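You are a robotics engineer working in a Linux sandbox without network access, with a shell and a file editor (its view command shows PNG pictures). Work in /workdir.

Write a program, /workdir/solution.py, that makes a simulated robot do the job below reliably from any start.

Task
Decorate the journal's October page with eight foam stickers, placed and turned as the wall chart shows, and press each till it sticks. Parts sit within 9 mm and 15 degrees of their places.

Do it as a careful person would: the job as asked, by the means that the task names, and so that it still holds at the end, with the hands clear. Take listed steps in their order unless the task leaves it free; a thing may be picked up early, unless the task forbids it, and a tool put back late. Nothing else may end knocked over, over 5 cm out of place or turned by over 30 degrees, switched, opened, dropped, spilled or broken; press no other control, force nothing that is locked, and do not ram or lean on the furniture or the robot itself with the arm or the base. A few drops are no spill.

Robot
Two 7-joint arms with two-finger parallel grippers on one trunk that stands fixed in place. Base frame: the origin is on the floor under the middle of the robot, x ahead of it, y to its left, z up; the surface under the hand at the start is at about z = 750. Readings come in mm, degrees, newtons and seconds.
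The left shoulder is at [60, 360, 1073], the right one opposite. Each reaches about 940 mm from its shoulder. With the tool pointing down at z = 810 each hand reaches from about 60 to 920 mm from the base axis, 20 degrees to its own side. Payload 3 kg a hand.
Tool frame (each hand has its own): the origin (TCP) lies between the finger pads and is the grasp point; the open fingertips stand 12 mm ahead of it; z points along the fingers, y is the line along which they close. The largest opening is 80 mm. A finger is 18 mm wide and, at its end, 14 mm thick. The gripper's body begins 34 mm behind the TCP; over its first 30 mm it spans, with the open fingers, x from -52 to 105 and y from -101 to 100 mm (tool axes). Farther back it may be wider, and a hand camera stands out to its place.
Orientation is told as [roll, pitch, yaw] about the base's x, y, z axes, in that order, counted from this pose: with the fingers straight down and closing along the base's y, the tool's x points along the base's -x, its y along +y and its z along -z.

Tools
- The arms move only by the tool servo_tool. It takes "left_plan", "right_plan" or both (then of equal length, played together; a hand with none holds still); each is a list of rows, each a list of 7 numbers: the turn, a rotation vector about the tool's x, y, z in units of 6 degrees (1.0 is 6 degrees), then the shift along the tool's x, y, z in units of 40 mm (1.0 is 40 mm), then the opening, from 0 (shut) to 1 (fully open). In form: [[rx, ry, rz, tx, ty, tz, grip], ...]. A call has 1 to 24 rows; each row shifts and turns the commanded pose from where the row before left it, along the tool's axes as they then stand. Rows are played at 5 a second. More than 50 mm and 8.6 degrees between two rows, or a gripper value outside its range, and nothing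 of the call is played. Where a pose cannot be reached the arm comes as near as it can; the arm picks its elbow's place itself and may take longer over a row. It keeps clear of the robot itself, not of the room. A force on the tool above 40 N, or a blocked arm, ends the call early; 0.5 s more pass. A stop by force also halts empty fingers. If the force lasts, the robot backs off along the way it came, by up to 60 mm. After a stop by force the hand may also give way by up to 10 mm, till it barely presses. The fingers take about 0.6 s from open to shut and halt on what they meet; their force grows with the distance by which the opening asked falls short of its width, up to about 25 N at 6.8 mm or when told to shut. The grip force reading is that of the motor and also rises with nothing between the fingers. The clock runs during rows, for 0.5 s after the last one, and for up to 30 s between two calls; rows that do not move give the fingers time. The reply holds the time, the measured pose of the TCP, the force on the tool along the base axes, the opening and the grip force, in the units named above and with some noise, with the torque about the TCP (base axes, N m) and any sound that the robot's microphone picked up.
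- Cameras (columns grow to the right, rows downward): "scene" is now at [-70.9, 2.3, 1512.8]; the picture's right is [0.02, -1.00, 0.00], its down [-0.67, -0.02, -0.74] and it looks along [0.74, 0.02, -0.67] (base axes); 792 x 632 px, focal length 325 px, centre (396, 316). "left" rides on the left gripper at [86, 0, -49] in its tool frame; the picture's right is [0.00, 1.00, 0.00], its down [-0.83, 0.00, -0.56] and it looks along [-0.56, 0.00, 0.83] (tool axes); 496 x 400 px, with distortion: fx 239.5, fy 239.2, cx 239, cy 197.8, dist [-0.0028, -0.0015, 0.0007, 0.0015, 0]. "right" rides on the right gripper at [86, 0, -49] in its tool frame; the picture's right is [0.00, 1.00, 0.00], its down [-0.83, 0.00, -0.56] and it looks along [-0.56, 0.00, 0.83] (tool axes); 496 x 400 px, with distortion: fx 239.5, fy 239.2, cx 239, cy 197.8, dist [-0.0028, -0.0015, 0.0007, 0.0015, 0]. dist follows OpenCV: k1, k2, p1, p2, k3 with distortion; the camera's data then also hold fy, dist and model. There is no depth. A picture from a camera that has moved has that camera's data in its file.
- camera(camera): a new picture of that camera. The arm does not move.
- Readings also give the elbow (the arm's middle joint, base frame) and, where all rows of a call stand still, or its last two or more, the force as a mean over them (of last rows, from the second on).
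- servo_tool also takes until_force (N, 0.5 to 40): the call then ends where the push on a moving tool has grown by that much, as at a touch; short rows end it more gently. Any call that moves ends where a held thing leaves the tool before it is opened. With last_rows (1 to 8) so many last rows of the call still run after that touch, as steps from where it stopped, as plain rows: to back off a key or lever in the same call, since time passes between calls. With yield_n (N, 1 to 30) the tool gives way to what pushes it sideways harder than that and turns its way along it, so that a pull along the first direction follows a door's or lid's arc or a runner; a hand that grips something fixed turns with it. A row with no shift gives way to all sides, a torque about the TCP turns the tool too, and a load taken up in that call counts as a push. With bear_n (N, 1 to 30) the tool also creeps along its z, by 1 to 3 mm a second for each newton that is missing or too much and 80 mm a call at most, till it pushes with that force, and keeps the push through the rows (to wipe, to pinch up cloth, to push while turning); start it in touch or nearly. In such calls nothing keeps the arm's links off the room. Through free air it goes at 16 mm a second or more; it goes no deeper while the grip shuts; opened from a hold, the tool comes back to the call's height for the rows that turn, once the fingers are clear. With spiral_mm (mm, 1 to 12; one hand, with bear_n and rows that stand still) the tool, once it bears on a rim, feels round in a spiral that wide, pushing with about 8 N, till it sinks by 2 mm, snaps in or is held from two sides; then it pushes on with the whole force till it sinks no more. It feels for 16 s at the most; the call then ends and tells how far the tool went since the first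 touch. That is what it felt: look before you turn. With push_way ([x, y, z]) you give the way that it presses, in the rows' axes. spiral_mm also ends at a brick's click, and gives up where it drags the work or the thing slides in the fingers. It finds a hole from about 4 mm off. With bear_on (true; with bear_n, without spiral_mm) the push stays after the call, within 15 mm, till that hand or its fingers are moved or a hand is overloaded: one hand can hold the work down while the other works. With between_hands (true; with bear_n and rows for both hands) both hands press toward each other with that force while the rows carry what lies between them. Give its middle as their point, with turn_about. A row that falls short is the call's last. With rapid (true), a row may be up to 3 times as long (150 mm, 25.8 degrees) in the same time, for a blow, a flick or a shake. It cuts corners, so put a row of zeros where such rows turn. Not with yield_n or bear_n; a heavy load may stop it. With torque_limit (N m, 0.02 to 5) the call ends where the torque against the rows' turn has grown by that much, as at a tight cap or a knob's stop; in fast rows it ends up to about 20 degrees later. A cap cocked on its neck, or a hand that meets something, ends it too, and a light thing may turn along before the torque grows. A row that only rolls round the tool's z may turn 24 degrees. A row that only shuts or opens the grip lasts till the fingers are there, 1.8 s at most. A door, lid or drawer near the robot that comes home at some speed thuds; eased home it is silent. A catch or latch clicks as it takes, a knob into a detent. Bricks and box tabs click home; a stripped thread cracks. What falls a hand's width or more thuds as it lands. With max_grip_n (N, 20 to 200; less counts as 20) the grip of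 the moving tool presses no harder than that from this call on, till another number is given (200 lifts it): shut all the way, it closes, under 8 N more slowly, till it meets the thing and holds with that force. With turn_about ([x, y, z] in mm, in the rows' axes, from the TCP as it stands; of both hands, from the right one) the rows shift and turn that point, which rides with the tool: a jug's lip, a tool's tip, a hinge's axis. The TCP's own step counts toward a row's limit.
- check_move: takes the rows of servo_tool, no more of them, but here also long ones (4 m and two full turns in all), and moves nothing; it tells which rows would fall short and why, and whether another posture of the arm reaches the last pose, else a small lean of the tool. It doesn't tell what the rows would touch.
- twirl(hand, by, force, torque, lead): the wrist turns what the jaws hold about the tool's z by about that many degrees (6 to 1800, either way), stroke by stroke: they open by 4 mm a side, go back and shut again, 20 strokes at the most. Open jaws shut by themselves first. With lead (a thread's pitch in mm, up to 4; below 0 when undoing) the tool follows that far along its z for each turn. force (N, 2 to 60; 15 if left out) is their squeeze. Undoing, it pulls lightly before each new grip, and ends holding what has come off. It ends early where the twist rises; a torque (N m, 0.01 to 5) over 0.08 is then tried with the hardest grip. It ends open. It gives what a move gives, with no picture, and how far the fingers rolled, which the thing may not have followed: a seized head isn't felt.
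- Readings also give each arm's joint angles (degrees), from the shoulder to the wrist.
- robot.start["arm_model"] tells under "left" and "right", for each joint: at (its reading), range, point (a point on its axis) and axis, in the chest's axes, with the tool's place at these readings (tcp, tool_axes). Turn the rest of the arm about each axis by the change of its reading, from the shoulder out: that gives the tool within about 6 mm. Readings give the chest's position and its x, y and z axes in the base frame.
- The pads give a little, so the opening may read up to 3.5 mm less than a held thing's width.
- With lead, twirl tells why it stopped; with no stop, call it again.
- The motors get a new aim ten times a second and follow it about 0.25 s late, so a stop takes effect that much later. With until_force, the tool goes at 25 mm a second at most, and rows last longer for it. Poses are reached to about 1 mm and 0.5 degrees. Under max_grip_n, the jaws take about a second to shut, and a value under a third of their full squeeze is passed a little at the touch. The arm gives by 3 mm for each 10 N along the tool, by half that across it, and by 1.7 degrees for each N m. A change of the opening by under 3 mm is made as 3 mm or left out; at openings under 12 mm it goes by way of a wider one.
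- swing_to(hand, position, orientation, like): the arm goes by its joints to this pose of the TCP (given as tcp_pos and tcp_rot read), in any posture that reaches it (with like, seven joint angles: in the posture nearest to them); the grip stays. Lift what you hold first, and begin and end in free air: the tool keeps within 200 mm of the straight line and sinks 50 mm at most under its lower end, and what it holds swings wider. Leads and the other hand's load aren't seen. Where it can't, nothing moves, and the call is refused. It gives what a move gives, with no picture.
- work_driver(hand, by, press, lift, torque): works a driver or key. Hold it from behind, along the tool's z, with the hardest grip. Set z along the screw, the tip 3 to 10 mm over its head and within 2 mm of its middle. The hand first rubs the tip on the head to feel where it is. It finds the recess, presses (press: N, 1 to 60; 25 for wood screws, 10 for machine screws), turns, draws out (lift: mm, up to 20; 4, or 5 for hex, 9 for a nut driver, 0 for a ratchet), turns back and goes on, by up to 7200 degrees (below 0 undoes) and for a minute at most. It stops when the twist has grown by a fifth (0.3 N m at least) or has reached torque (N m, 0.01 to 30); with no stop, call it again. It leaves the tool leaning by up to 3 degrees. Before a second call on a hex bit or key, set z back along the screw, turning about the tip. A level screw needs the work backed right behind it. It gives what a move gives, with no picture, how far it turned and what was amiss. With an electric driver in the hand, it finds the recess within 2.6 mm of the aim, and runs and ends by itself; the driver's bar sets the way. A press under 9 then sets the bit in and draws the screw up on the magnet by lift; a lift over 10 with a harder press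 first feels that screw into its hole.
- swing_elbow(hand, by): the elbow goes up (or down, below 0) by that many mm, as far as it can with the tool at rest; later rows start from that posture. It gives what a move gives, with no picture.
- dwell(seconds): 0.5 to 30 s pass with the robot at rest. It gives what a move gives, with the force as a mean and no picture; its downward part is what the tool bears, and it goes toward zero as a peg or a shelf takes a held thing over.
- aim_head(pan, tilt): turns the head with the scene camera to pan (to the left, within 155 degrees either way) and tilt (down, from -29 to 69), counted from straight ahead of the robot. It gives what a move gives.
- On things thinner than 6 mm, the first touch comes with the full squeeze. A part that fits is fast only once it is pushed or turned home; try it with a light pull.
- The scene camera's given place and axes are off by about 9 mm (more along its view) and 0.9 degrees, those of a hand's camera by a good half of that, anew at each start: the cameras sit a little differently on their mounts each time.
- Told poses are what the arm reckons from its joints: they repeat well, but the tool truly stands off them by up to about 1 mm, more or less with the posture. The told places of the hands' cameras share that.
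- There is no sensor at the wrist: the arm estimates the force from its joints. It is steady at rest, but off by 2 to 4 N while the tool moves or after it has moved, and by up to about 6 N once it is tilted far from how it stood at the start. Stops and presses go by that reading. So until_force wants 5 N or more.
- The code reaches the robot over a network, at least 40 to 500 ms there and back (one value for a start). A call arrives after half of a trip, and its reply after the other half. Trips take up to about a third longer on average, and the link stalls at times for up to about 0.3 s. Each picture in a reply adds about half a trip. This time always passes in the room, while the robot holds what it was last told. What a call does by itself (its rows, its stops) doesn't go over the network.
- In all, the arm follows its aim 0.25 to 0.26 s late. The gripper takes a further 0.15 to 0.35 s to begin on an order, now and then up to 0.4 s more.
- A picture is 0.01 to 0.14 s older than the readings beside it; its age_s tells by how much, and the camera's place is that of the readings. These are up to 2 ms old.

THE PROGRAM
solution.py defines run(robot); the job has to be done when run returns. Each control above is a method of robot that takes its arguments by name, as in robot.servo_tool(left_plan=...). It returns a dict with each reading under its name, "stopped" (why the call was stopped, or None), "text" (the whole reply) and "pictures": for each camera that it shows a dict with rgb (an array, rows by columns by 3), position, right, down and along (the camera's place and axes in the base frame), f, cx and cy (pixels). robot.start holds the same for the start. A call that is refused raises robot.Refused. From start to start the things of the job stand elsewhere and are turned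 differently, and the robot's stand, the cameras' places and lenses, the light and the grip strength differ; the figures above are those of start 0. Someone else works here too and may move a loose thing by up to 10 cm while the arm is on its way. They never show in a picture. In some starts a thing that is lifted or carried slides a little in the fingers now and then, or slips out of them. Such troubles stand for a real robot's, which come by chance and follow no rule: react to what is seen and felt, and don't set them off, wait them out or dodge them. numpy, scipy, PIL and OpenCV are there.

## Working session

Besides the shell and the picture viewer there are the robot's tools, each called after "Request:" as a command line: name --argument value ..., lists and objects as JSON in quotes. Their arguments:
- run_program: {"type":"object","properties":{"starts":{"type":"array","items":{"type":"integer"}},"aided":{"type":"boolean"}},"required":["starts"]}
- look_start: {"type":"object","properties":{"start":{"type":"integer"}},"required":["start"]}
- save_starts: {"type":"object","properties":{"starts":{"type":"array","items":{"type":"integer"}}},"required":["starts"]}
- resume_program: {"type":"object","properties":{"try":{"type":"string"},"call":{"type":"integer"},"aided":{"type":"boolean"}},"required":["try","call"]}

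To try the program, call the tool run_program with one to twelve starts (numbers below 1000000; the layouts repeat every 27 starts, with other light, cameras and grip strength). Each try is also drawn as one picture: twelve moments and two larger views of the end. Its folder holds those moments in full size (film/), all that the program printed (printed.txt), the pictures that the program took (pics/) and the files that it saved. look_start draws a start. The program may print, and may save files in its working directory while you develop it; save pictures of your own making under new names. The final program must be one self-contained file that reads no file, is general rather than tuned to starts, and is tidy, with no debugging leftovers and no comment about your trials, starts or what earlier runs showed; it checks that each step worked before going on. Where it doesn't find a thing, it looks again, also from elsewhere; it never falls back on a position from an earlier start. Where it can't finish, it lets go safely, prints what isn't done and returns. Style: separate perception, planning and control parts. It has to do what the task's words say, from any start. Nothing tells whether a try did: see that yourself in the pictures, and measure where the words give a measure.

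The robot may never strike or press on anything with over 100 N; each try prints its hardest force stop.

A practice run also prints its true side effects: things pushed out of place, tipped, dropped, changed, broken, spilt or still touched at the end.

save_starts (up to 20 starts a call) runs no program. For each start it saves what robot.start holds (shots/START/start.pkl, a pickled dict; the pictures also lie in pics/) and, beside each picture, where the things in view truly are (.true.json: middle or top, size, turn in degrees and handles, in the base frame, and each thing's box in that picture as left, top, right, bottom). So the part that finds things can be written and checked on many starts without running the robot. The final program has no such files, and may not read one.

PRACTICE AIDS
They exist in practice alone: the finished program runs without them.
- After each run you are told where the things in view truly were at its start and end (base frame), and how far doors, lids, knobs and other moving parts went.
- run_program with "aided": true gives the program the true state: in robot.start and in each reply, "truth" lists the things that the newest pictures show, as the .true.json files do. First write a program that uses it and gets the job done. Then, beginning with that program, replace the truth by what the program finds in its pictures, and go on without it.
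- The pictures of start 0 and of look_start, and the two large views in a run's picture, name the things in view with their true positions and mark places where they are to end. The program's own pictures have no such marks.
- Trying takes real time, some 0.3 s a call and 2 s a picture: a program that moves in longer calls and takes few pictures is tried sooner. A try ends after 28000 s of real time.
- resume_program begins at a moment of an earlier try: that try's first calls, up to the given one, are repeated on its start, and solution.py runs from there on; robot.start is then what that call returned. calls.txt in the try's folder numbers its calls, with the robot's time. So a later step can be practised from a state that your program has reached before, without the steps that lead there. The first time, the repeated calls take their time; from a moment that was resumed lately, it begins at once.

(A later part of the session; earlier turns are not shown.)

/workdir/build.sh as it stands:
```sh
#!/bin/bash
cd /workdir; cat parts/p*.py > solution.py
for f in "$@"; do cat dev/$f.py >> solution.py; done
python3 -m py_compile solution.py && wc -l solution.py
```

```bash
cd /workdir && cat parts/p8_job.py
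```

```text
# ---------------------------------------------------------------------------------------------
# The job
# ---------------------------------------------------------------------------------------------

HOVER = 35.0                  # height over a sticker of the last look before touching it
CLOSE_ENOUGH = (4.0, 6.0)     # offset and turn at which a sticker is pressed straight away
GOOD_ENOUGH = (6.0, 10.0)     # the same, once it has been moved several times
TOLERANCE = (9.0, 15.0)
PRESS_FORCE, PRESS_SECONDS = 14.0, 2.0
MOST_STEPS = 9                # for one sticker in one round
ROUNDS = 3


def within(offset, limits):
    return offset[0] <= limits[0] and offset[1] <= limits[1]


class Desk:
    """What is known of the things on the desk."""

    def __init__(self, obstacles, page):
        self.obstacles, self.page = obstacles, page
        self.places = {}     # of the stickers, where they were last seen or let go
        self.rack = None

    def on_page(self, place, margin=0.0):
        over = np.all(np.abs(self.page.inward(place.xy)) < PAGE_SIZE / 2 + margin)
        return over and place.z < RAIL_Z

    def page_moved_to(self, page):
        for sticker, place in self.places.items():
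            if self.on_page(place):
                self.places[sticker] = page.carrying(place.relative_to(self.page))
        self.page = page

    def rack_moved(self, seen):
        """Follow the rack after some of the untouched stickers on it, and those after the rack."""
        self.rack.follow(seen)
        for sticker, home in self.rack.homes.items():
            self.places[sticker] = seen.get(sticker, self.rack.place.carrying(home))

    def around(self, handled):
        """What is in the way when a sticker is handled."""
        facing_page = grid(np.arange(-105.0, 106.0, 3.0), PAGE_SIZE[1] / 2 + np.arange(1.0, 40.0, 4.0))
        points = [self.rack.tops(), at_height(self.page.outward(facing_page.reshape(-1, 2)), self.page.z + 8.0)]
        for sticker, place in self.places.items():
            if sticker is not handled:
                rings = np.r_[sticker.outline[::3], 0.5 * sticker.outline[::12]]
                points.append(at_height(place.outward(rings), place.z))
        return Surroundings(self.obstacles, self.rack, np.concatenate(points))

    def resting_places(self, sticker, lettering):
        """Free places on the page where a sticker can be laid to be gripped anew."""
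        spots = grid(np.arange(-80.0, 81.0, 8.0), np.arange(-44.0, 45.0, 8.0)).reshape(-1, 2)
        taken = np.r_[self.page.inward(self.around(sticker).clutter[:, :2]), lettering.points[::20]]
        room = cKDTree(taken).query(spots)[0] - np.linalg.norm(sticker.outline, axis=1).max()
        room = np.minimum(room, 8.0) - 0.01 * np.linalg.norm(spots - [-50, -20], axis=1)
        chosen = []
        for spot in spots[np.argsort(-room)[:np.sum(room > -2.0)]]:
            if all(np.linalg.norm(spot - other) > 35 for other in chosen):
                chosen.append(spot)
        return [self.page.carrying(Place(*spot, THICKNESS, turn))
                for spot in chosen[:4] for turn in (0, 30, -30, 60, -60, 90, -90, 135, -135, 180)]


def places_to_look(middle):
    """A point, then points around it, the nearest first."""
    offsets = grid(*[150.0 * np.arange(-2, 3)] * 2).reshape(-1, 2)
    points = middle + offsets[np.argsort(np.linalg.norm(offsets, axis=1), kind="stable")]
    return [point for point in points if 380 < point[0] < 950 and abs(point[1]) < 500]


class Job:
    def __init__(self, robot):
        self.arms = {hand: Arm(robot, hand) for hand in HANDS}
        self.working = None
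        self.desk = self.lettering = None
        self.stickers, self.grips, self.penalties = [], {}, {}
        self.lost = set()      # stickers whose place and height must be found anew
        self.ways = {}         # sticker -> points that it was carried over, the last first
        self.stuck = {}        # sticker -> its offset and turn from its goal
        self.troubles = {}

    # --- moving ---

    def travel(self, hand, pose, pace=40.0):
        """Take a hand to a pose, with the other one out of the way."""
        if self.working not in (None, hand):
            self.park()
        self.working, arm = hand, self.arms[hand]
        arm.follow(plan_route(hand, arm.pose, pose, self.desk.obstacles), pace)
        return arm

    def park(self):
        if self.working:
            self.travel(self.working, PARKED[self.working])
            self.working = None

    def with_change_of_arm(self, hand, cost):
        return cost + (0.0 if hand == self.working else 0.7)

    def overview(self, point, z, distance):
        """A steep view of a point of the desk, by the arm that is better placed for it."""
        plans = {hand: plan_view(hand, np.r_[point, z], distance, self.desk.obstacles, arm.pose)
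                 for hand, arm in self.arms.items()}
        hand = min(HANDS, key=lambda hand: self.with_change_of_arm(hand, plans[hand][0]))
        cost, pose = plans[hand]
        if not np.isfinite(cost):
            return None
        self.arms[hand].set_opening(FULL_OPENING)
        return self.travel(hand, pose).look()

    # --- getting ready ---

    def face_wall(self, arm):
        """Yield views of the wall ahead from several places."""
        side = np.sign(SHOULDER[arm.hand][1])
        for x, y, z in ((680, 250, 1100), (680, 80, 1100), (640, 420, 1100), (600, 200, 1220)):
            arm.follow([np.array([x, side * y, z, 0.0, CAMERA_SLANT - 90.0])])
            yield arm.look()

    def calibrate(self, arm):
        arm.set_opening(FULL_OPENING)
        for view in self.face_wall(arm):
            mount = measure_mount(view)
            if mount is not None:
                arm.mount = mount
                return
        raise Failure(f"the {arm.hand} camera doesn't show the finger pads")

    def study_chart(self, arm):
        """Find the chart, judge its distance from two views, and read it from close by."""
        for far in self.face_wall(arm):
            far_corners = find_chart_frame(far)
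            if far_corners is None:
                continue
            arm.follow([arm.pose + np.r_[70.0 * unit(far.rays(far_corners).mean(0)), 0, 0] + [0, 0, 20, 0, 0]])
            near = arm.look()
            near_corners = find_chart_frame(near)
            if near_corners is None:
                continue
            frame = triangulate([far, near], [far_corners, near_corners])
            distance = max(np.ptp(frame[:, 2]) * near.lens[1, 1] / 250.0, 220.0)
            for farther, aside in ((1.0, 0.0), (1.1, 50.0), (1.25, -50.0)):
                eye = frame.mean(0) + farther * distance * np.array([-1.0, 0.0, 0.23]) + [0, aside, 0]
                pose = np.r_[eye - arm.axes @ CAMERA_AT, arm.pose[3:]]
                if np.isfinite(reach_costs(arm.hand, pose[None])[0]):
                    arm.follow([pose])
                    view = arm.look()
                    corners = find_chart_frame(view)
                    chart = None if corners is None else read_chart(view, corners)
                    if chart:
                        return chart
        return None

    def scan(self, arm, point):
        """A view of the desk around a point from well above, and the stereo points in it."""
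        middle = aimed_poses(np.r_[point, TABLE_Z], 390.0, [0.0], [10.0])[0]
        views = []
        for step in ((0, 0), (0, 40), (-40, 0), (0, -40), (40, 0)):
            arm.follow([middle + np.r_[step, 0, 0, 0]])
            views.append(arm.look())
        return views[0], stereo_points(views)

    def prepare(self):
        for arm in self.arms.values():
            arm.follow([raised(arm.pose, max(1050.0 - arm.pose[2], 0.0)), PARKED[arm.hand]])
        chart, scans = None, []
        for hand, point in (("left", (640, 180)), ("right", (700, -120))):
            arm = self.arms[hand]
            self.calibrate(arm)
            chart = chart or self.study_chart(arm)
            scans.append(self.scan(arm, point))
            arm.follow([PARKED[hand]])
        if not chart:
            raise Failure("the wall chart couldn't be read")
        self.stickers, self.lettering = chart
        for sticker in self.stickers:
            self.grips[sticker] = grip_contacts(sticker)
            self.penalties[sticker] = {hand: np.zeros(len(self.grips[sticker])) for hand in HANDS}
        views, points = zip(*scans)
        ahead = views[0].on_level([views[0].lens[:2, 2]], PAGE_Z)[0]
        self.desk = Desk(Obstacles(np.concatenate(points)), Place(*ahead, PAGE_Z, 0.0))
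        if not self.note_page(views[0], reach=220.0):
            self.see_page()
        self.find_rack(views[::-1])

    def stickers_around(self, view, point):
        """The places of the stickers that a view shows at the rails' height around a point."""
        around = Place(*point, RAIL_Z + THICKNESS, 0.0)
        found = {sticker: sticker.pattern.search(view, around, 140) for sticker in self.stickers}
        return {sticker: seen.place for sticker, seen in found.items() if seen}

    def find_rack(self, views):
        """Note where the stickers lie on the first green thing that carries most of them."""
        middle = np.mean([view.eye[:2] for view in views], 0)
        others = (self.overview(point, RAIL_Z, 330.0) for point in places_to_look(middle))
        for view in filter(None, chain(views, others)):
            for patch in green_patches(view):
                near = self.overview(patch, RAIL_Z, 240.0)
                places = self.stickers_around(near or view, patch)
                if len(places) > STICKER_COUNT // 2:
                    self.desk.rack = Rack(places)
                    self.lost = set(self.stickers) - set(places)
                    self.desk.places = places | dict.fromkeys(self.lost, self.desk.rack.place)
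                    return
        raise Failure("the rack with the stickers wasn't found")

    # --- looking ---

    def note_page(self, view, reach=130.0):
        page = self.desk.page
        seen = (self.lettering.search(view, page, 15, 8) if reach < 200 else None) \
            or self.lettering.search(view, page, reach, 45)
        if seen:
            self.desk.page_moved_to(seen.place)
        return bool(seen)

    def see_page(self):
        """Measure the page's place; returns a view of the whole page."""
        for point in places_to_look(self.desk.page.xy):
            view = self.overview(point, PAGE_Z, 240.0)
            if view and self.note_page(view):
                if np.linalg.norm(self.desk.page.xy - point) < 25:
                    return view
                return self.see_page()
        raise Failure("the October page wasn't found")

    def note_rack(self, view, rack):
        """Look for the untouched stickers on a rack at this place, and follow it if they show."""
        homes = self.desk.rack.homes
        found = {sticker: sticker.pattern.search(view, rack.carrying(home), 20, 30)
                 for sticker, home in homes.items()}
        seen = {sticker: sighting.place for sticker, sighting in found.items() if sighting}
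        if len(seen) > len(homes) / 2:
            self.desk.rack_moved(seen)

    def locate(self, sticker):
        """Measure a sticker's place, and that of the page or rack that it lies on."""
        desk = self.desk
        if desk.on_page(desk.places[sticker], margin=10.0):
            view = self.see_page()
        else:
            view = self.overview(desk.places[sticker].xy, desk.places[sticker].z, 220.0)
            if view:
                self.note_rack(view, desk.rack.place)
        seen = None
        if view and sticker not in self.lost:
            seen = sticker.pattern.search(view, desk.places[sticker], 10, 30)
        if seen:
            desk.places[sticker] = seen.place
        else:
            self.find_again(sticker)
        return desk.places[sticker]

    def find_again(self, sticker):
        desk = self.desk
        self.lost.add(sticker)
        place, view = self.hunt(sticker)
        self.lost.discard(sticker)
        home = desk.rack.homes.get(sticker)
        if home and place.z > RAIL_Z:
            self.note_rack(view, place.carrying(Place(0, 0, 0, 0).relative_to(home)))
        desk.places[sticker] = place
        if home and not within(place.offset_from(desk.rack.place.carrying(home)), (4.0, 8.0)):
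            del desk.rack.homes[sticker]

    def hunt(self, sticker):
        """Look for a sticker along its last way and all around; returns its place and a view."""
        desk = self.desk
        points = []
        for point in chain(self.ways.get(sticker, []), places_to_look(desk.places[sticker].xy)):
            # The sticker sheets beyond the journal show the same pictures.
            if desk.page.inward(point)[1] < PAGE_SIZE[1] / 2 and all(
                    np.linalg.norm(point - other) > 90 for other in points):
                points.append(point)
        for point in points:
            view = self.overview(point, PAGE_Z, 260.0)
            found = [sticker.pattern.search(view, Place(*point, z + THICKNESS, 0.0), 120)
                     for z in (RAIL_Z, PAGE_Z, TABLE_Z) if view]
            for seen in sorted(filter(None, found), key=lambda seen: -seen.score):
                place = self.confirm(sticker, seen.place)
                if place:
                    return place, view
        raise Failure("it wasn't found")

    def confirm(self, sticker, place):
        """A sticker's place and height from two near views, or None if it isn't there."""
        first = self.overview(place.xy, place.z, 180.0)
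        if first is None:
            return None
        arm = self.arms[self.working]
        sideways = np.r_[40.0 * heading(arm.pose[3] + 90.0), 0, 0, 0]
        poses = np.array([arm.pose + sideways, arm.pose - sideways])
        second = self.travel(arm.hand, poses[pose_costs(arm.hand, poses, self.desk.obstacles).argmin()]).look()
        found = [sticker.pattern.search(view, place, 25, 30) for view in (first, second)]
        if not all(found):
            return None
        pixels = [[view.pixels(np.array(seen.place[:3]))] for view, seen in zip((first, second), found)]
        start = Place(*triangulate([first, second], pixels)[0], found[0].place.turn)
        seen = sticker.pattern.refine([first, second], start, free_height=True)
        plausible = TABLE_Z - 2 < seen.place.z < RAIL_Z + 40 and seen.score > sticker.pattern.least_score
        return seen.place if plausible else None

    def last_look(self, arm, sticker, limits):
        """From just above a sticker, measure its place once more."""
        expected = self.desk.places[sticker]
        seen = sticker.pattern.search(arm.look(), expected, 12, 30)
        if not (seen and within(seen.place.offset_from(expected), limits)):
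            self.lost.add(sticker)
            raise Failure("it wasn't where it had been seen")
        return seen.place

    # --- handling ---

    def transfer(self, sticker):
        """Move a sticker to its goal, or to a place on the page from where that can be done."""
        desk, grips = self.desk, self.grips[sticker]
        penalties = {hand: self.with_change_of_arm(hand, self.penalties[sticker][hand]) for hand in HANDS}
        choice, end = plan_transfer(
            grips, penalties, desk.places[sticker], desk.page.carrying(sticker.goal),
            desk.resting_places(sticker, self.lettering), desk.around(sticker))
        # Should the sticker need moving again, like grips are then less welcome.
        alike = (np.abs(wrapped(2 * (grips.yaw - choice.contact.yaw))) < 30) & (grips.tilt == choice.contact.tilt)
        self.penalties[sticker][choice.hand] += 0.7 * alike
        end_on_page = end.relative_to(desk.page)
        self.ways.pop(sticker, None)
        arm = self.pick(choice.hand, sticker, choice.contact)
        arm.trail = [arm.pose]
        try:
            self.lay(arm, sticker, choice.contact, end_on_page)
        except Failure:
            desk.places[sticker] = Place(*arm.pose[:2], TABLE_Z + THICKNESS, 0.0)
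            self.ways[sticker] = subdivided([*arm.trail, arm.pose], 20.0, 360.0)[::-1, :2]
            self.lost.add(sticker)
            raise

    def pick(self, hand, sticker, grip):
        hover = raised(contact_poses(hand, grip, self.desk.places[sticker]), HOVER - min(grip.tilt, 0))
        arm = self.travel(hand, hover)
        arm.set_opening(grip.span + 2 * PICK_PLAY)
        place = self.desk.places[sticker] = self.last_look(arm, sticker, (7.0, 12.0))
        self.desk.rack.homes.pop(sticker, None)
        pose = contact_poses(hand, grip, place)
        if grip.depth:
            arm.feel_down(raised(pose, -grip.depth), 0.0)
        else:
            arm.follow([raised(pose, 12.0)])
            arm.set_down(pose)
        if arm.pose[2] > pose[2] + THICKNESS - 1.5:
            raise Failure("a finger came down on something")
        if not arm.grip(grip.width, SQUASH if grip.depth else 4.0):
            raise Failure("the fingers didn't get hold of it")
        return arm

    def carry(self, arm, pose):
        """Take a held sticker to a pose."""
        for tries_left in (2, 1, 0):
            try:
                self.travel(arm.hand, pose, pace=25.0)
                break
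            except Failure:
                if not (arm.holding and tries_left):
                    raise
        if not arm.holding:
            raise Failure("it slipped out of the fingers")

    def grip_as_held(self, arm, sticker, grip):
        """The grip as the camera shows it now; as it was, if the sticker doesn't show clearly."""
        hand = hand_place(arm.pose)
        turn = hand.turn - grip.yaw
        expected = Place(*(hand.xy - turned([grip.x, grip.y], turn)),
                         hand.z - tip_depth(grip.tilt) + THICKNESS + grip.depth, turn)
        squash = np.clip(arm.opening / grip.width, 0.7, 1.0)
        seen = sticker.pattern.search(arm.look(), expected, 10, 36, squash) if grip.tilt > -15 else None
        if not seen:
            return grip
        held, relative = grip.copy(), hand.relative_to(seen.place)
        held.x, held.y, held.yaw = relative.x, relative.y, relative.turn
        return held

    def lay(self, arm, sticker, grip, end_on_page):
        """Lift a gripped sticker, carry it to a place on the page, and let go of it there."""
        desk, hand = self.desk, arm.hand
        arm.shift(-DOWN * (12.0 + grip.depth), 4.0)
        cost, pose = plan_view(hand, np.r_[desk.page.xy, PAGE_Z], 160.0, desk.obstacles,
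                               contact_poses(hand, grip, desk.page.carrying(end_on_page)), steadiness=3.0)
        if np.isfinite(cost):
            self.carry(arm, pose)
            self.note_page(arm.look())
        around = desk.around(sticker)
        for end in [desk.page.carrying(end_on_page), *desk.resting_places(sticker, self.lettering)]:
            if np.isfinite(laying_costs(hand, np.rec.array([tuple(grip)], CONTACT), end, around)[0]):
                break
        else:
            raise Failure("there is no place to lay it with this grip")
        self.carry(arm, raised(contact_poses(hand, grip, end), 15.0))
        held = self.grip_as_held(arm, sticker, grip)
        if np.isfinite(pose_costs(hand, contact_poses(hand, held, end)[None], desk.obstacles)[0]):
            grip = held
        arm.set_down(contact_poses(hand, grip, end))
        arm.set_opening(grip.span + 2 * RELEASE_PLAY)
        desk.places[sticker] = end
        arm.follow([raised(arm.pose, 20.0)], pace=10.0)

    def press(self, sticker, force, seconds):
        """Press a sticker onto the page with the shut fingertips."""
        place, contacts, costs = self.desk.places[sticker], press_contacts(), {}
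        for hand, arm in self.arms.items():
            poses = raised(contact_poses(hand, contacts, place), THICKNESS)
            costs[hand] = (self.with_change_of_arm(hand, contacts.cost)
                           + pose_costs(hand, poses, self.desk.obstacles)
                           + 0.002 * np.abs(poses[:, 3] - arm.pose[3]))
        cost, hand, contact = cheapest(costs, contacts)
        if not np.isfinite(cost):
            raise Failure("the fingers can't get at it")
        arm = self.travel(hand, raised(contact_poses(hand, contact, place), HOVER - min(contact.tilt, 0)))
        place = self.last_look(arm, sticker, (6.0, 10.0))
        arm.set_opening(0.0)
        kept = arm.press_down(raised(contact_poses(hand, contact, place), THICKNESS), force, seconds)
        if kept < 0.85 * force:
            raise Failure("it wasn't pressed hard enough")
        return kept

    def offset(self, sticker):
        """How far a sticker is from its goal, by what was last seen."""
        return self.desk.places[sticker].offset_from(self.desk.page.carrying(sticker.goal))

    def decorate_with(self, sticker):
        """Look, and take the next step that this sticker needs, until it sticks at its goal."""
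        moves = presses = 0
        for _ in range(MOST_STEPS):
            try:
                self.locate(sticker)
                if not within(self.offset(sticker), CLOSE_ENOUGH if moves < 3 and not presses else GOOD_ENOUGH):
                    moves += 1
                    self.transfer(sticker)
                    continue
                presses += 1
                self.press(sticker, PRESS_FORCE, PRESS_SECONDS)
                self.locate(sticker)
                self.stuck[sticker] = self.offset(sticker)
                return
            except Failure as failure:
                self.troubles[sticker] = str(failure)
                self.let_go()

    def let_go(self):
        """Free the working hand: set down what it holds, and lift it off the desk."""
        arm = self.arms.get(self.working)
        if arm is None:
            return
        if arm.holding:
            arm.shift(DOWN * (arm.pose[2] - TABLE_Z), 3.0, rest=0, until_force=6.0)
            arm.shift(-DOWN, 1.0)
        if arm.asked_opening > 0.0:
            arm.set_opening(max(arm.asked_opening, arm.opening) + SQUASH + 2 * RELEASE_PLAY)
        arm.shift(-DOWN * max(CARRY_Z - arm.pose[2], 0.0), 10.0)

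    def withdraw(self):
        self.let_go()
        self.park()

    def report(self):
        for sticker in self.stickers:
            if sticker not in self.stuck:
                print(f"Not done: {sticker.name}: {self.troubles.get(sticker, 'it was not placed')}.")
            elif not within(self.stuck[sticker], TOLERANCE):
                print(f"Not done: {sticker.name} sticks off its place.")
            else:
                print("Done: {}, off by {:.1f} mm and {:.0f} degrees.".format(sticker.name, *self.stuck[sticker]))


def run(robot):
    job = Job(robot)
    try:
        job.prepare()
        for _, sticker in product(range(ROUNDS), job.stickers):
            if sticker not in job.stuck:
                job.decorate_with(sticker)
    except Failure as failure:
        print(f"The job was given up: {failure}.")
    try:
        job.withdraw()
    except Failure as failure:
        print(f"The hands couldn't be parked: {failure}.")
    job.report()
```

```bash
cd /workdir && cat dev/e13.py dev/debug.py dev/knock.py dev/brief.py dev/lib.py
```

```text
def run(robot):
    job = Job(robot); job.prepare(); desk = job.desk
    seed = int(abs(robot.start['left_tcp_pos'][0] * 10 + robot.start['right_tcp_pos'][1] * 130))
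    rng = np.random.default_rng(seed); out = open('grips.txt', 'w'); rec = []
    def true(k):
        t = _S['fresh'].get('foam %s sticker' % _name(k)); return (_tplace(k, t), t['tilt']) if t else (None, None)
    for j in ([6, 3, 5], [6, 2, 4], [7, 0, 6], [1, 3, 2])[seed % 4]:
        k = job.stickers[j]; G = job.grips[k]; goal = k.goal
        k.goal = Place(-35, 0, THICKNESS, 0.0)
        def centre():
            for _ in range(3):
                try:
                    job.locate(k)
                    if job.offset(k)[0] < 25: return True
                    job.transfer(k)
                except Failure: job.let_go()
        base = np.array([c - tilt_cost(t) for c, t in zip(G.cost, G.tilt)])
        if not centre(): continue
        for n in range(22):
            try:
                p = desk.places[k]
                tilt = [0, -25, 0, 14, -14, 0, 20, -20, 8, 25][rng.integers(10)]
                ok = (G.tilt == tilt) & (base < 3.0) & (G.depth == 0)
                ok &= picking_costs('left', G, p, desk.around(k)) < 3
                if not ok.any(): continue
                i = rng.choice(np.nonzero(ok)[0]); g = G[i]
                lift = rng.choice([0, 0, 1.0]) if tilt == 0 else 0.0
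                squash = rng.choice([3.0, 4.0])
                arm = job.travel('left', raised(contact_poses('left', g, p), 30 - min(tilt, 0))); arm.set_opening(g.span + 2 * PICK_PLAY)
                s = k.pattern.search(arm.look(), p, 25, 60); t0, _ = true(k)
                if not s:
                    if not centre(): break
                    continue
                p = s.place; pose = contact_poses('left', g, p)
                arm.set_down(pose); dz = arm.pose[2] - pose[2]
                if lift: arm.shift(-DOWN * lift, 1.0); dz = arm.pose[2] - pose[2]
                first = arm.grip(g.width, squash); o1, s1 = arm.opening, arm.squeeze; h0 = hand_place(arm.pose)
                stop = arm.shift(-DOWN * 10, 4.0)
                stop = stop or arm.shift(np.array([-50., 20, 0]), 15) or arm.shift(np.array([50., -20, 0]), 15) or arm.rest(4.0)
                held, o2, s2 = arm.holding, arm.opening, arm.squeeze
                if held: arm.set_down(np.r_[h0.xy, pose[2:]] + np.r_[np.clip(desk.page.carrying(k.goal).xy - p.xy, -10, 10), 0, 0, 0])
                h1 = hand_place(arm.pose)
                arm.set_opening(g.span + 2 * RELEASE_PLAY); arm.follow([raised(arm.pose, 45)], 15); arm.set_opening(70)
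                v = arm.look(); q, qt = true(k)
                s = k.pattern.search(v, p, 40, 180)
                if s: q = s.place; desk.places[k] = q
                r0, r1 = p.relative_to(h0), (q or p).relative_to(h1)
                rec.append((j, tuple(g), base[i], lift, squash, first, held, s1, s2, *(r1.xy - r0.xy), wrapped(r1.turn - r0.turn)))
                print('OK  ' if held else 'LOST' if first else 'MISS', _name(k)[:7], 'y%.0f t%.0f w%.1f b%.1f h%.1f q%.0f| o%.1f s%.1f s%.1f' % (g.yaw, g.tilt, g.width, base[i], dz, squash, o1, s1, s2), r1.xy - r0.xy, 'r%.0f' % wrapped(r1.turn - r0.turn), file=out, flush=True)
                pickle.dump((rec, [s.outline for s in job.stickers]), open('grips.pkl', 'wb'))
                if not s or job.offset(k)[0] > 30:
                    if not centre(): break
            except Failure as f:
                print('FAIL', _name(k), f, file=out, flush=True); job.let_go()
        k.goal = goal
        try: job.locate(k); job.transfer(k)
        except Failure: job.let_go()
    job.withdraw()


# ---- development logging ----
import pickle, time, traceback
_LOG = open('log.txt', 'w')
_S = {'t': 0.0, 'truth': {}, 'fresh': {}, 'n': 0, 'depth': 0, 'job': None, 'calls': 0}
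_NAMES = ['ice cream', 'donut', 'ice lolly', 'macaron', 'strawberry', 'cupcake', 'cheesecake', 'chocolate cake']
np.set_printoptions(linewidth=200, suppress=True, precision=1)
def _log(*a):
    print('%6.1f c%-4d' % (_S['t'], _S['calls']), '  ' * _S['depth'], *a, file=_LOG, flush=True)
def _name(k):
    j = _S['job']
    return _NAMES[j.stickers.index(k)] if j and k in j.stickers else '?'
def _fmt(v):
    if isinstance(v, Sticker): return _name(v)
    if isinstance(v, Place): return '(%.1f %.1f %.1f %.1f)' % tuple(v)
    if isinstance(v, Arm): return v.hand
    if isinstance(v, np.record): return '<x%.1f y%.1f yaw%.0f t%.0f d%.1f o%.1f w%.1f c%.1f>' % tuple(v)
    if isinstance(v, np.recarray): return 'contacts'
    if isinstance(v, np.ndarray): return str(v) if v.size < 7 else 'arr'
    if isinstance(v, (float, np.floating)): return '%.2f' % v
    if isinstance(v, (tuple, list)): return '[' + ' '.join(map(_fmt, v[:8])) + ']'
    if isinstance(v, (View, Pattern, Obstacles)): return type(v).__name__
    if isinstance(v, dict): return 'dict'
    return str(v)
def _trace(cls, name, enter=True, after=None):
    inner = getattr(cls, name)
    def outer(self, *a, **k):
        if enter: _log(name, *map(_fmt, a)); _S['depth'] += 1
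        try:
            r = inner(self, *a, **k)
        except Exception as e:
            _log('!!', name, type(e).__name__, e); raise
        finally:
            if enter: _S['depth'] -= 1
        if after: _log(' ' + name, *([] if enter else map(_fmt, a)), '->', _fmt(r), after(self, r, *a))
        return r
    setattr(cls, name, outer)
def _true(k, place):
    t = _S['fresh'].get('foam %s sticker' % _name(k))
    if not t: return ''
    p = _tplace(k, t); a = _S['job'].arms[_S['job'].working]
    return 'TRUE %s tilt %s err(hand axes) %s %.0f' % (_fmt(p), t['tilt'], turned(place.xy - p.xy, -a.pose[3]), wrapped(place.turn - p.turn))
_DT = [-10, 0, 20, 0, 0, -20, 0, 20]
def _tplace(k, t):
    dt = _DT[_S['job'].stickers.index(k)]; o = turned(k.outline, dt)
    return Place(*(t['centre'][:2] - turned((o.min(0) + o.max(0)) / 2, t['yaw'] + 90)), t['centre'][2] + 2, wrapped(t['yaw'] + 90 + dt))
def _armstate(a): return '%s pose %s F %s open %.1f asked %.1f sq %.1f elbow %s' % (a.hand, a.pose, a.force, a.opening, a.asked_opening, a.squeeze, np.int32(a.elbow))
for _n in ('prepare', 'decorate_with', 'transfer', 'pick', 'lay', 'press', 'let_go', 'withdraw', 'hunt'): _trace(Job, _n)
_trace(Job, 'calibrate', False, lambda s, r, a: '%s bias %s' % (np.round(a.mount, 2), a.biases[-1]))
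_trace(Job, 'locate', False, lambda s, r, k: 'off %s %s' % (_fmt(s.offset(k)), _true(k, r)))
_trace(Job, 'confirm', False, lambda s, r, k, p: '')
_trace(Job, 'last_look', False, lambda s, r, a, k, l: _true(k, r))
_trace(Job, 'grip_as_held', False, lambda s, r, a, k, g: _true(k, hand_place(a.pose)))
_trace(Job, 'note_rack', False, lambda s, r, *a: '%s rails %s' % (_fmt(s.desk.rack.place), s.desk.rack.rails))
_trace(Job, 'note_page', False, lambda s, r, *a: '%s %s %s' % (s.working, _fmt(s.desk.page), [(t['centre'], t['yaw']) for n, t in _S['fresh'].items() if n == 'bullet journal']))
for _n in ('grip', 'press_down', 'feel_down'): _trace(Arm, _n, False, lambda s, r, *a: _armstate(s))
_note, _look, _play, _init, _plan = Arm.note, Arm.look, Arm.play, Job.__init__, plan_transfer
def _n2(self, reply):
    _S['t'] = reply.get('t', _S['t']); _S['truth'].update({t['name']: t for t in reply.get('truth') or []}); _note(self, reply); self.elbow = reply[self.hand + '_elbow']
Arm.note = _n2
def _p2(self, steps, **o):
    _S['calls'] += -(-len(steps) // 24)
    r = _play(self, steps, **o)
    if r and 'as was asked' not in r: _log('STOP', r[:70], _armstate(self))
    return r
Arm.play = _p2
def _l2(self):
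    _S['calls'] += 1
    robot = self.robot
    class Tap:
        def camera(_, **k):
            r = robot.camera(**k); _S['fresh'] = {t['name']: t for t in r.get('truth') or []}; return r
    self.robot = Tap()
    try: v = _look(self)
    finally: self.robot = robot
    print(self.hand, self.biases[-1].round(2).tolist(), self.pose.round(0).tolist(), file=_BIAS, flush=True)
    return v
_BIAS = open('bias.txt', 'w')
Arm.look = _l2
def _i2(self, robot):
    _init(self, robot); _S['job'] = self
Job.__init__ = _i2
def plan_transfer(*a):
    r = _plan(*a); _log('plan', _fmt(r)); return r

def _survey(job, pose):
    """page and stickers relative to it, from a fixed pose of the left hand"""
    arm = job.travel('left', pose); v = arm.look()
    if not job.note_page(v): return None
    out = {}
    for k in job.stickers:
        if job.desk.on_page(job.desk.places[k]):
            s = k.pattern.search(v, job.desk.places[k], 14, 30)
            if s: job.desk.places[k] = s.place; out[k] = s.place.relative_to(job.desk.page)
    return out

def _knock(job, sign, pace=45.0):
    """knock the journal along x; returns each sticker's slip"""
    desk = job.desk; arm = job.arms['left']
    job.see_page(); arm.set_opening(80)
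    def watch(): return aimed_poses(np.r_[desk.page.xy, PAGE_Z], 215.0, [0.0], [20.0])[0]
    before = _survey(job, watch()); p0 = desk.page
    start = desk.page.outward([-sign * (105 + 9 + 62), 55.0])
    at = np.r_[start, TABLE_Z + 12 + 2.0, 0.0, 0.0]
    job.travel('left', raised(at, 50)); arm.set_opening(0.0); arm.follow([raised(at, 10)]); arm.follow([at], 4.0)
    stop = arm.shift(np.r_[sign * 80.0 * heading(desk.page.turn), 0], pace, rest=0)
    arm.shift(np.r_[-sign * 8.0, 0, 0], 8); arm.shift(-DOWN * 50, 25); arm.set_opening(80)
    desk.page_moved_to(Place(p0.x + sign * 20, *p0[1:])); job.see_page()
    after = _survey(job, watch())
    slips = {k: (after[k].xy - before[k].xy, wrapped(after[k].turn - before[k].turn)) for k in before if k in after}
    return slips, 'page moved %s %.1f %s' % (desk.page.xy - p0.xy, desk.page.turn - p0.turn, stop or '')
import sys,re
# short log: plans, grips, failures
keep=('plan ','grip ','!!','STOP','grip_as_held','locate','last_look','confirm','hunt','press_down','note_rack')
pat=sys.argv[2] if len(sys.argv)>2 else None
t0,t1=(float(sys.argv[3]),float(sys.argv[4])) if len(sys.argv)>4 else (0,1e9)
for l in open(sys.argv[1]):
    t=float(l.split()[0])
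    if not t0<=t<=t1: continue
    l=re.sub(r' +',' ',l.rstrip()); l=re.sub(r' elbow \[.*?\]','',l); l=l.replace('err(hand axes)','err')
    if (pat and re.search(pat,l)) or (not pat and any(k in l for k in keep)): print(l[:200])
import glob, pickle, sys
exec(''.join(open(f).read() for f in sorted(glob.glob('/workdir/parts/p*.py'))))
STARTS=(0,2,3,6,8,9,10,14,19,21,24,28)
NAMES=['ice cream','donut','ice lolly','macaron','strawberry','cupcake','cheesecake','chocolate cake']
def oldview(f,hand,mount=np.zeros(4)):
    p=pickle.load(open(f,'rb')); L=p['last']
    R=Rotation.from_euler('xyz',L[hand+'_tcp_rot'],degrees=True).as_matrix()@np.diag([-1.,1,-1])
    v=View(p,L[hand+'_grip_width'],mount); v.truth={t['name']:t for t in p['truth'] or []}
    return v
def chart_of(s):
    for t in (s,s+4,0):
        if t not in STARTS: continue
        v=oldview(f'/workdir/runs/010_start{t}/chartC.pkl','left'); c=find_chart_frame(v)
        if c is not None: return v,c,read_chart(v,c)
np.set_printoptions(linewidth=200,suppress=True,precision=2)
def newview(f,mount=np.zeros(4)):
    p,tcp,axes,op,truth,pose=pickle.load(open(f,'rb'))
    v=View(p,op,mount); v.truth={t['name']:t for t in truth or []}; v.pose=pose; return v
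import json
def picview(f,opening=80.,mount=np.zeros(4)):
    p=json.load(open(f[:-4]+'.json')); p['rgb']=cv2.imread(f)[...,::-1]
    C=np.array([p['right'],p['down'],p['along']]); s,c=np.sin(np.radians(34.2)),np.cos(np.radians(34.2))
    axes=C.T@np.array([[0,1,0],[-c,0,-s],[-s,0,c]])
    v=View(p,opening,mount)
    v.pose=np.r_[v.tcp,bearing(axes[:2,1])-90,np.degrees(np.arcsin(axes[2,0]))]; return v
def run_chart(d):
    """mounts and chart of a run folder"""
    M={}; chart=None
    for h in HANDS:
        for f in [f for f in sorted(glob.glob(f'{d}/pics/*_{h}.png')) if '/000_' not in f][:8]:
            v=picview(f)
            if v.pose[4]>-40: break
            if h not in M:
                m=measure_mount(v)
                if m is not None: M[h]=m
            if h=='left' and v.tcp[0]>800 and chart is None:
                c=find_chart_frame(v); chart=read_chart(v,c) if c is not None else None
        M.setdefault(h,np.zeros(4))
    return M,chart
```

```bash
cd /workdir && ./build.sh debug e13 && ls runs | tail -5
```

```text
1774 solution.py
017_start44
017_start5
018_start0
018_start44
018_start5
```

Request:
run_program --starts '[0,2,6,3]' --aided true

```text
start 0: the program ran to its end; ended at 2575 s after 1297 calls; force stops 2, the hardest at 40 N; side effects: none; picture: runs/019_start0/film.png
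truly, at the start (base frame, mm): foam ice cream sticker middle [848.0, -97.0, 780.0], turned -99.0 degrees; foam donut sticker middle [730.0, -22.0, 780.0], turned -99.0 degrees; foam ice lolly sticker middle [789.0, -31.0, 780.0], turned -99.0 degrees; foam macaron sticker middle [856.0, -41.0, 780.0], turned -99.0 degrees; foam cupcake sticker middle [713.0, -133.0, 780.0], turned -99.0 degrees; foam cheesecake sticker middle [781.0, -86.0, 780.0], turned -99.0 degrees; foam chocolate cake sticker middle [772.0, -142.0, 780.0], turned -99.0 degrees; foam strawberry sticker middle [721.0, -78.0, 780.0], turned -99.0 degrees; thermal printer design dial middle [629.0, -252.0, 807.0], turned to -0.0 degrees (shut -45.0, open 45.0); print key middle [627.0, -280.0, 802.0], slid to -0.0 (shut 0.0, open 2.0); thermal printer power switch middle [625.0, -299.0, 805.0], slid to 0.0 (shut 0.0, open 10.0); thermal printer lid middle [699.0, -280.0, 805.0], turned to -0.0 degrees (shut 0.0, open 105.0); thermal printer middle [642.0, -280.0, 778.0], turned -90.0 degrees; magenta gel pen cap middle [658.0, 103.0, 885.0], turned 67.0 degrees; pink highlighter cap middle [675.0, 135.0, 866.0], turned 77.0 degrees; grey fineliner cap middle [704.0, 147.0, 879.0], turned 170.0 degrees
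truly, at the end (base frame, mm): foam ice cream sticker middle [680.0, 271.0, 759.0], turned -80.0 degrees; foam donut sticker middle [728.0, -22.0, 780.0], turned -98.0 degrees; foam ice lolly sticker middle [787.0, -30.0, 780.0], turned -98.0 degrees; foam macaron sticker middle [855.0, -40.0, 780.0], turned -98.0 degrees; foam cupcake sticker middle [712.0, -133.0, 780.0], turned -98.0 degrees; foam cheesecake sticker middle [526.0, 232.0, 759.0], turned -90.0 degrees; foam chocolate cake sticker middle [532.0, 185.0, 759.0], turned -108.0 degrees; foam strawberry sticker middle [720.0, -77.0, 780.0], turned -98.0 degrees; gold tassel middle [503.0, 495.0, 751.0], turned -70.0 degrees; cheesecake sticker middle [557.0, 518.0, 762.0], turned -94.0 degrees; cupcake sticker middle [558.0, 548.0, 762.0], turned -94.0 degrees; macaron sticker middle [563.0, 479.0, 761.0], turned -91.0 degrees; sticker book cover middle [570.0, 495.0, 757.0], turned to -0.0 degrees (shut 0.0, open 175.0); washi tape roll middle [535.0, 618.0, 757.0], turned -20.0 degrees; sticker book middle [570.0, 495.0, 753.0], turned -93.0 degrees; donut sticker middle [606.0, 541.0, 759.0], turned -94.0 degrees
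truly, parts that move: thermal printer design dial turns from -45 (shut) to 45 (open) degrees: -0 at the start, -0 to -0 on the way, -0 at the end; print key slides from 0 (shut) to 2 (open) mm: -0 at the start, -0 to -0 on the way, -0 at the end; thermal printer power switch slides from 0 (shut) to 10 (open) mm: 0 at the start, 0 to 0 on the way, 0 at the end; thermal printer lid turns from 0 (shut) to 105 (open) degrees: -0 at the start, -0 to -0 on the way, -0 at the end; sticker pack end flap turns from 0 (shut) to 178 (open) degrees: -0 at the start, -0 to -0 on the way, -0 at the end; sticker sheet fold turns from 0 (shut) to 70 (open) degrees: -0 at the start, -0 to -0 on the way, -0 at the end; sticker sheet fold turns from 0 (shut) to 70 (open) degrees: -0 at the start, -0 to -0 on the way, -0 at the end; sticker sheet fold turns from 0 (shut) to 70 (open) degrees: 0 at the start, 0 to 0 on the way, 0 at the end

start 2: the program ran to its end; ended at 2594 s after 1238 calls; force stops 0; side effects: none; picture: runs/019_start2/film.png
truly, at the start (base frame, mm): foam ice cream sticker middle [832.0, -176.0, 780.0], turned -91.0 degrees; foam donut sticker middle [705.0, -117.0, 780.0], turned -91.0 degrees; foam ice lolly sticker middle [765.0, -118.0, 780.0], turned -91.0 degrees; foam macaron sticker middle [833.0, -120.0, 780.0], turned -91.0 degrees; foam cupcake sticker middle [702.0, -228.0, 780.0], turned -91.0 degrees; foam cheesecake sticker middle [763.0, -174.0, 780.0], turned -91.0 degrees; foam chocolate cake sticker middle [762.0, -230.0, 780.0], turned -91.0 degrees; foam strawberry sticker middle [703.0, -172.0, 780.0], turned -91.0 degrees; grey fineliner cap middle [704.0, 47.0, 879.0], turned 170.0 degrees; magenta gel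 pen cap middle [658.0, 3.0, 885.0], turned 67.0 degrees; pink highlighter cap middle [675.0, 35.0, 866.0], turned 77.0 degrees; mint highlighter cap middle [728.0, 25.0, 866.0], turned 119.0 degrees; black fineliner cap middle [669.0, -21.0, 879.0], turned 64.0 degrees; blue fineliner cap middle [693.0, -32.0, 879.0], turned 82.0 degrees; lilac highlighter cap middle [724.0, -15.0, 866.0], turned 78.0 degrees; thermal printer design dial middle [629.0, -352.0, 807.0], turned to -0.0 degrees (shut -45.0, open 45.0)
truly, at the end (base frame, mm): foam ice cream sticker middle [832.0, -176.0, 780.0], turned -91.0 degrees; foam donut sticker middle [705.0, -117.0, 780.0], turned -91.0 degrees; foam ice lolly sticker middle [765.0, -118.0, 780.0], turned -91.0 degrees; foam macaron sticker middle [616.0, 81.0, 759.0], turned -89.0 degrees; foam cupcake sticker middle [530.0, 175.0, 759.0], turned -69.0 degrees; foam cheesecake sticker middle [626.0, 190.0, 759.0], turned -28.0 degrees; foam chocolate cake sticker middle [762.0, -230.0, 780.0], turned -91.0 degrees; foam strawberry sticker middle [704.0, -173.0, 780.0], turned -91.0 degrees; washi tape roll middle [535.0, 518.0, 757.0], turned -20.0 degrees; cupcake sticker middle [558.0, 448.0, 762.0], turned -94.0 degrees; cheesecake sticker middle [557.0, 418.0, 762.0], turned -94.0 degrees; gold tassel middle [503.0, 395.0, 751.0], turned -70.0 degrees; thermal printer power switch middle [625.0, -399.0, 805.0], slid to 0.0 (shut 0.0, open 10.0); macaron sticker middle [562.0, 379.0, 761.0], turned -91.0 degrees; sticker book cover middle [570.0, 395.0, 757.0], turned to -0.0 degrees (shut 0.0, open 175.0); donut sticker middle [606.0, 441.0, 759.0], turned -94.0 degrees
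truly, parts that move: thermal printer design dial turns from -45 (shut) to 45 (open) degrees: -0 at the start, -0 to -0 on the way, -0 at the end; print key slides from 0 (shut) to 2 (open) mm: -0 at the start, -0 to -0 on the way, -0 at the end; thermal printer power switch slides from 0 (shut) to 10 (open) mm: 0 at the start, 0 to 0 on the way, 0 at the end; sticker sheet fold turns from 0 (shut) to 70 (open) degrees: -0 at the start, -0 to -0 on the way, 0 at the end; thermal printer lid turns from 0 (shut) to 105 (open) degrees: -0 at the start, -0 to -0 on the way, -0 at the end; sticker sheet fold turns from 0 (shut) to 70 (open) degrees: -0 at the start, -0 to -0 on the way, -0 at the end; sticker sheet fold turns from 0 (shut) to 70 (open) degrees: 0 at the start, 0 to 0 on the way, 0 at the end; tracker page fold turns from 0 (shut) to 60 (open) degrees: -0.6 at the start, -0.6 to 2.3 on the way, 1.4 at the end

start 6: the program ran to its end; ended at 2628 s after 1302 calls; force stops 1, the hardest at 40 N; side effects: none; picture: runs/019_start6/film.png
truly, at the start (base frame, mm): foam ice cream sticker middle [851.0, -66.0, 780.0], turned -83.0 degrees; foam donut sticker middle [716.0, -27.0, 780.0], turned -83.0 degrees; foam ice lolly sticker middle [776.0, -20.0, 780.0], turned -83.0 degrees; foam macaron sticker middle [843.0, -11.0, 780.0], turned -83.0 degrees; foam cupcake sticker middle [731.0, -138.0, 780.0], turned -83.0 degrees; foam cheesecake sticker middle [783.0, -75.0, 780.0], turned -83.0 degrees; foam chocolate cake sticker middle [790.0, -131.0, 780.0], turned -83.0 degrees; foam strawberry sticker middle [723.0, -83.0, 780.0], turned -83.0 degrees; thermal printer design dial middle [629.0, -252.0, 807.0], turned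 to -0.0 degrees (shut -45.0, open 45.0); print key middle [627.0, -280.0, 802.0], slid to -0.0 (shut 0.0, open 2.0); thermal printer power switch middle [625.0, -299.0, 805.0], slid to 0.0 (shut 0.0, open 10.0); thermal printer lid middle [699.0, -280.0, 805.0], turned to -0.0 degrees (shut 0.0, open 105.0); thermal printer middle [642.0, -280.0, 778.0], turned -90.0 degrees; magenta gel pen cap middle [658.0, 103.0, 885.0], turned 67.0 degrees; pink highlighter cap middle [675.0, 135.0, 866.0], turned 77.0 degrees; black fineliner cap middle [669.0, 79.0, 879.0], turned 64.0 degrees
truly, at the end (base frame, mm): foam ice cream sticker middle [851.0, -67.0, 780.0], turned -83.0 degrees; foam donut sticker middle [716.0, -28.0, 780.0], turned -83.0 degrees; foam ice lolly sticker middle [686.0, 172.0, 759.0], turned -121.0 degrees; foam macaron sticker middle [843.0, -11.0, 780.0], turned -83.0 degrees; foam cupcake sticker middle [731.0, -139.0, 780.0], turned -83.0 degrees; foam cheesecake sticker middle [509.0, 220.0, 759.0], turned 171.0 degrees; foam chocolate cake sticker middle [790.0, -131.0, 780.0], turned -83.0 degrees; foam strawberry sticker middle [575.0, 290.0, 761.0], turned -155.0 degrees; macaron sticker middle [563.0, 479.0, 761.0], turned -91.0 degrees; washi tape roll middle [535.0, 618.0, 757.0], turned -20.0 degrees; sticker book cover middle [570.0, 495.0, 757.0], turned to -0.0 degrees (shut 0.0, open 175.0); sticker book middle [570.0, 495.0, 753.0], turned -94.0 degrees; coral sunburst sticker middle [519.0, 350.0, 764.0], turned -89.0 degrees; ice cream sticker middle [617.0, 486.0, 758.0], turned -94.0 degrees; tracker page fold middle [604.0, 419.0, 758.0], turned to 0.9 degrees (shut 0.0, open 60.0); sticker pack middle [633.0, 509.0,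 757.0], turned -94.0 degrees
truly, parts that move: thermal printer design dial turns from -45 (shut) to 45 (open) degrees: -0 at the start, -0 to -0 on the way, -0 at the end; print key slides from 0 (shut) to 2 (open) mm: -0 at the start, -0 to -0 on the way, -0 at the end; thermal printer power switch slides from 0 (shut) to 10 (open) mm: 0 at the start, 0 to 0 on the way, 0 at the end; thermal printer lid turns from 0 (shut) to 105 (open) degrees: -0 at the start, -0 to -0 on the way, -0 at the end; sticker pack end flap turns from 0 (shut) to 178 (open) degrees: -0 at the start, -0 to -0 on the way, -0 at the end; sticker sheet fold turns from 0 (shut) to 70 (open) degrees: -0 at the start, -0 to -0 on the way, -0 at the end; sticker sheet fold turns from 0 (shut) to 70 (open) degrees: -0 at the start, -0 to -0 on the way, -0 at the end; sticker sheet fold turns from 0 (shut) to 70 (open) degrees: 0 at the start, 0 to 0 on the way, 0 at the end

start 3: the program ran to its end; ended at 1963 s after 1021 calls; force stops 0; side effects: none; picture: runs/019_start3/film.png
truly, at the start (base frame, mm): foam ice cream sticker middle [881.0, -170.0, 780.0], turned -90.0 degrees; foam donut sticker middle [752.0, -114.0, 780.0], turned -90.0 degrees; foam ice lolly sticker middle [812.0, -114.0, 780.0], turned -90.0 degrees; foam macaron sticker middle [880.0, -114.0, 780.0], turned -90.0 degrees; foam cupcake sticker middle [753.0, -226.0, 780.0], turned -90.0 degrees; foam cheesecake sticker middle [813.0, -170.0, 780.0], turned -90.0 degrees; foam chocolate cake sticker middle [813.0, -226.0, 780.0], turned -90.0 degrees; foam strawberry sticker middle [753.0, -170.0, 780.0], turned -90.0 degrees; grey fineliner cap middle [704.0, 47.0, 879.0], turned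 170.0 degrees; pink highlighter cap middle [675.0, 35.0, 866.0], turned 77.0 degrees; tracker page fold middle [606.0, 217.0, 764.0], turned to 0.0 degrees (shut 0.0, open 60.0); tracker page fold middle [606.0, 241.0, 766.0], turned to -0.6 degrees (shut 0.0, open 60.0); tracker page middle [606.0, 205.0, 761.0], turned to -0.3 degrees (shut 0.0, open 124.0); magenta gel pen cap middle [658.0, 3.0, 885.0], turned 67.0 degrees; tracker page fold middle [606.0, 281.0, 763.0], turned to 0.8 degrees (shut 0.0, open 60.0); mint highlighter cap middle [728.0, 25.0, 866.0], turned 119.0 degrees
truly, at the end (base frame, mm): 
truly, parts that move: tracker page fold turns from 0 (shut) to 60 (open) degrees: 0 at the start, 0 to 0 on the way, 0 at the end; tracker page fold turns from 0 (shut) to 60 (open) degrees: -0.6 at the start, -0.6 to -0.6 on the way, -0.6 at the end; tracker page turns from 0 (shut) to 124 (open) degrees: -0.3 at the start, -0.3 to -0.3 on the way, -0.3 at the end; tracker page fold turns from 0 (shut) to 60 (open) degrees: 0.8 at the start, 0.8 to 0.8 on the way, 0.8 at the end; sticker pack end flap turns from 0 (shut) to 178 (open) degrees: -0 at the start, -0 to -0 on the way, -0 at the end; sticker sheet fold turns from 0 (shut) to 70 (open) degrees: -0 at the start, -0 to -0 on the way, -0 at the end; sticker sheet fold turns from 0 (shut) to 70 (open) degrees: 0 at the start, 0 to 0 on the way, 0 at the end; thermal printer power switch slides from 0 (shut) to 10 (open) mm: 0 at the start, 0 to 0 on the way, 0 at the end
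```

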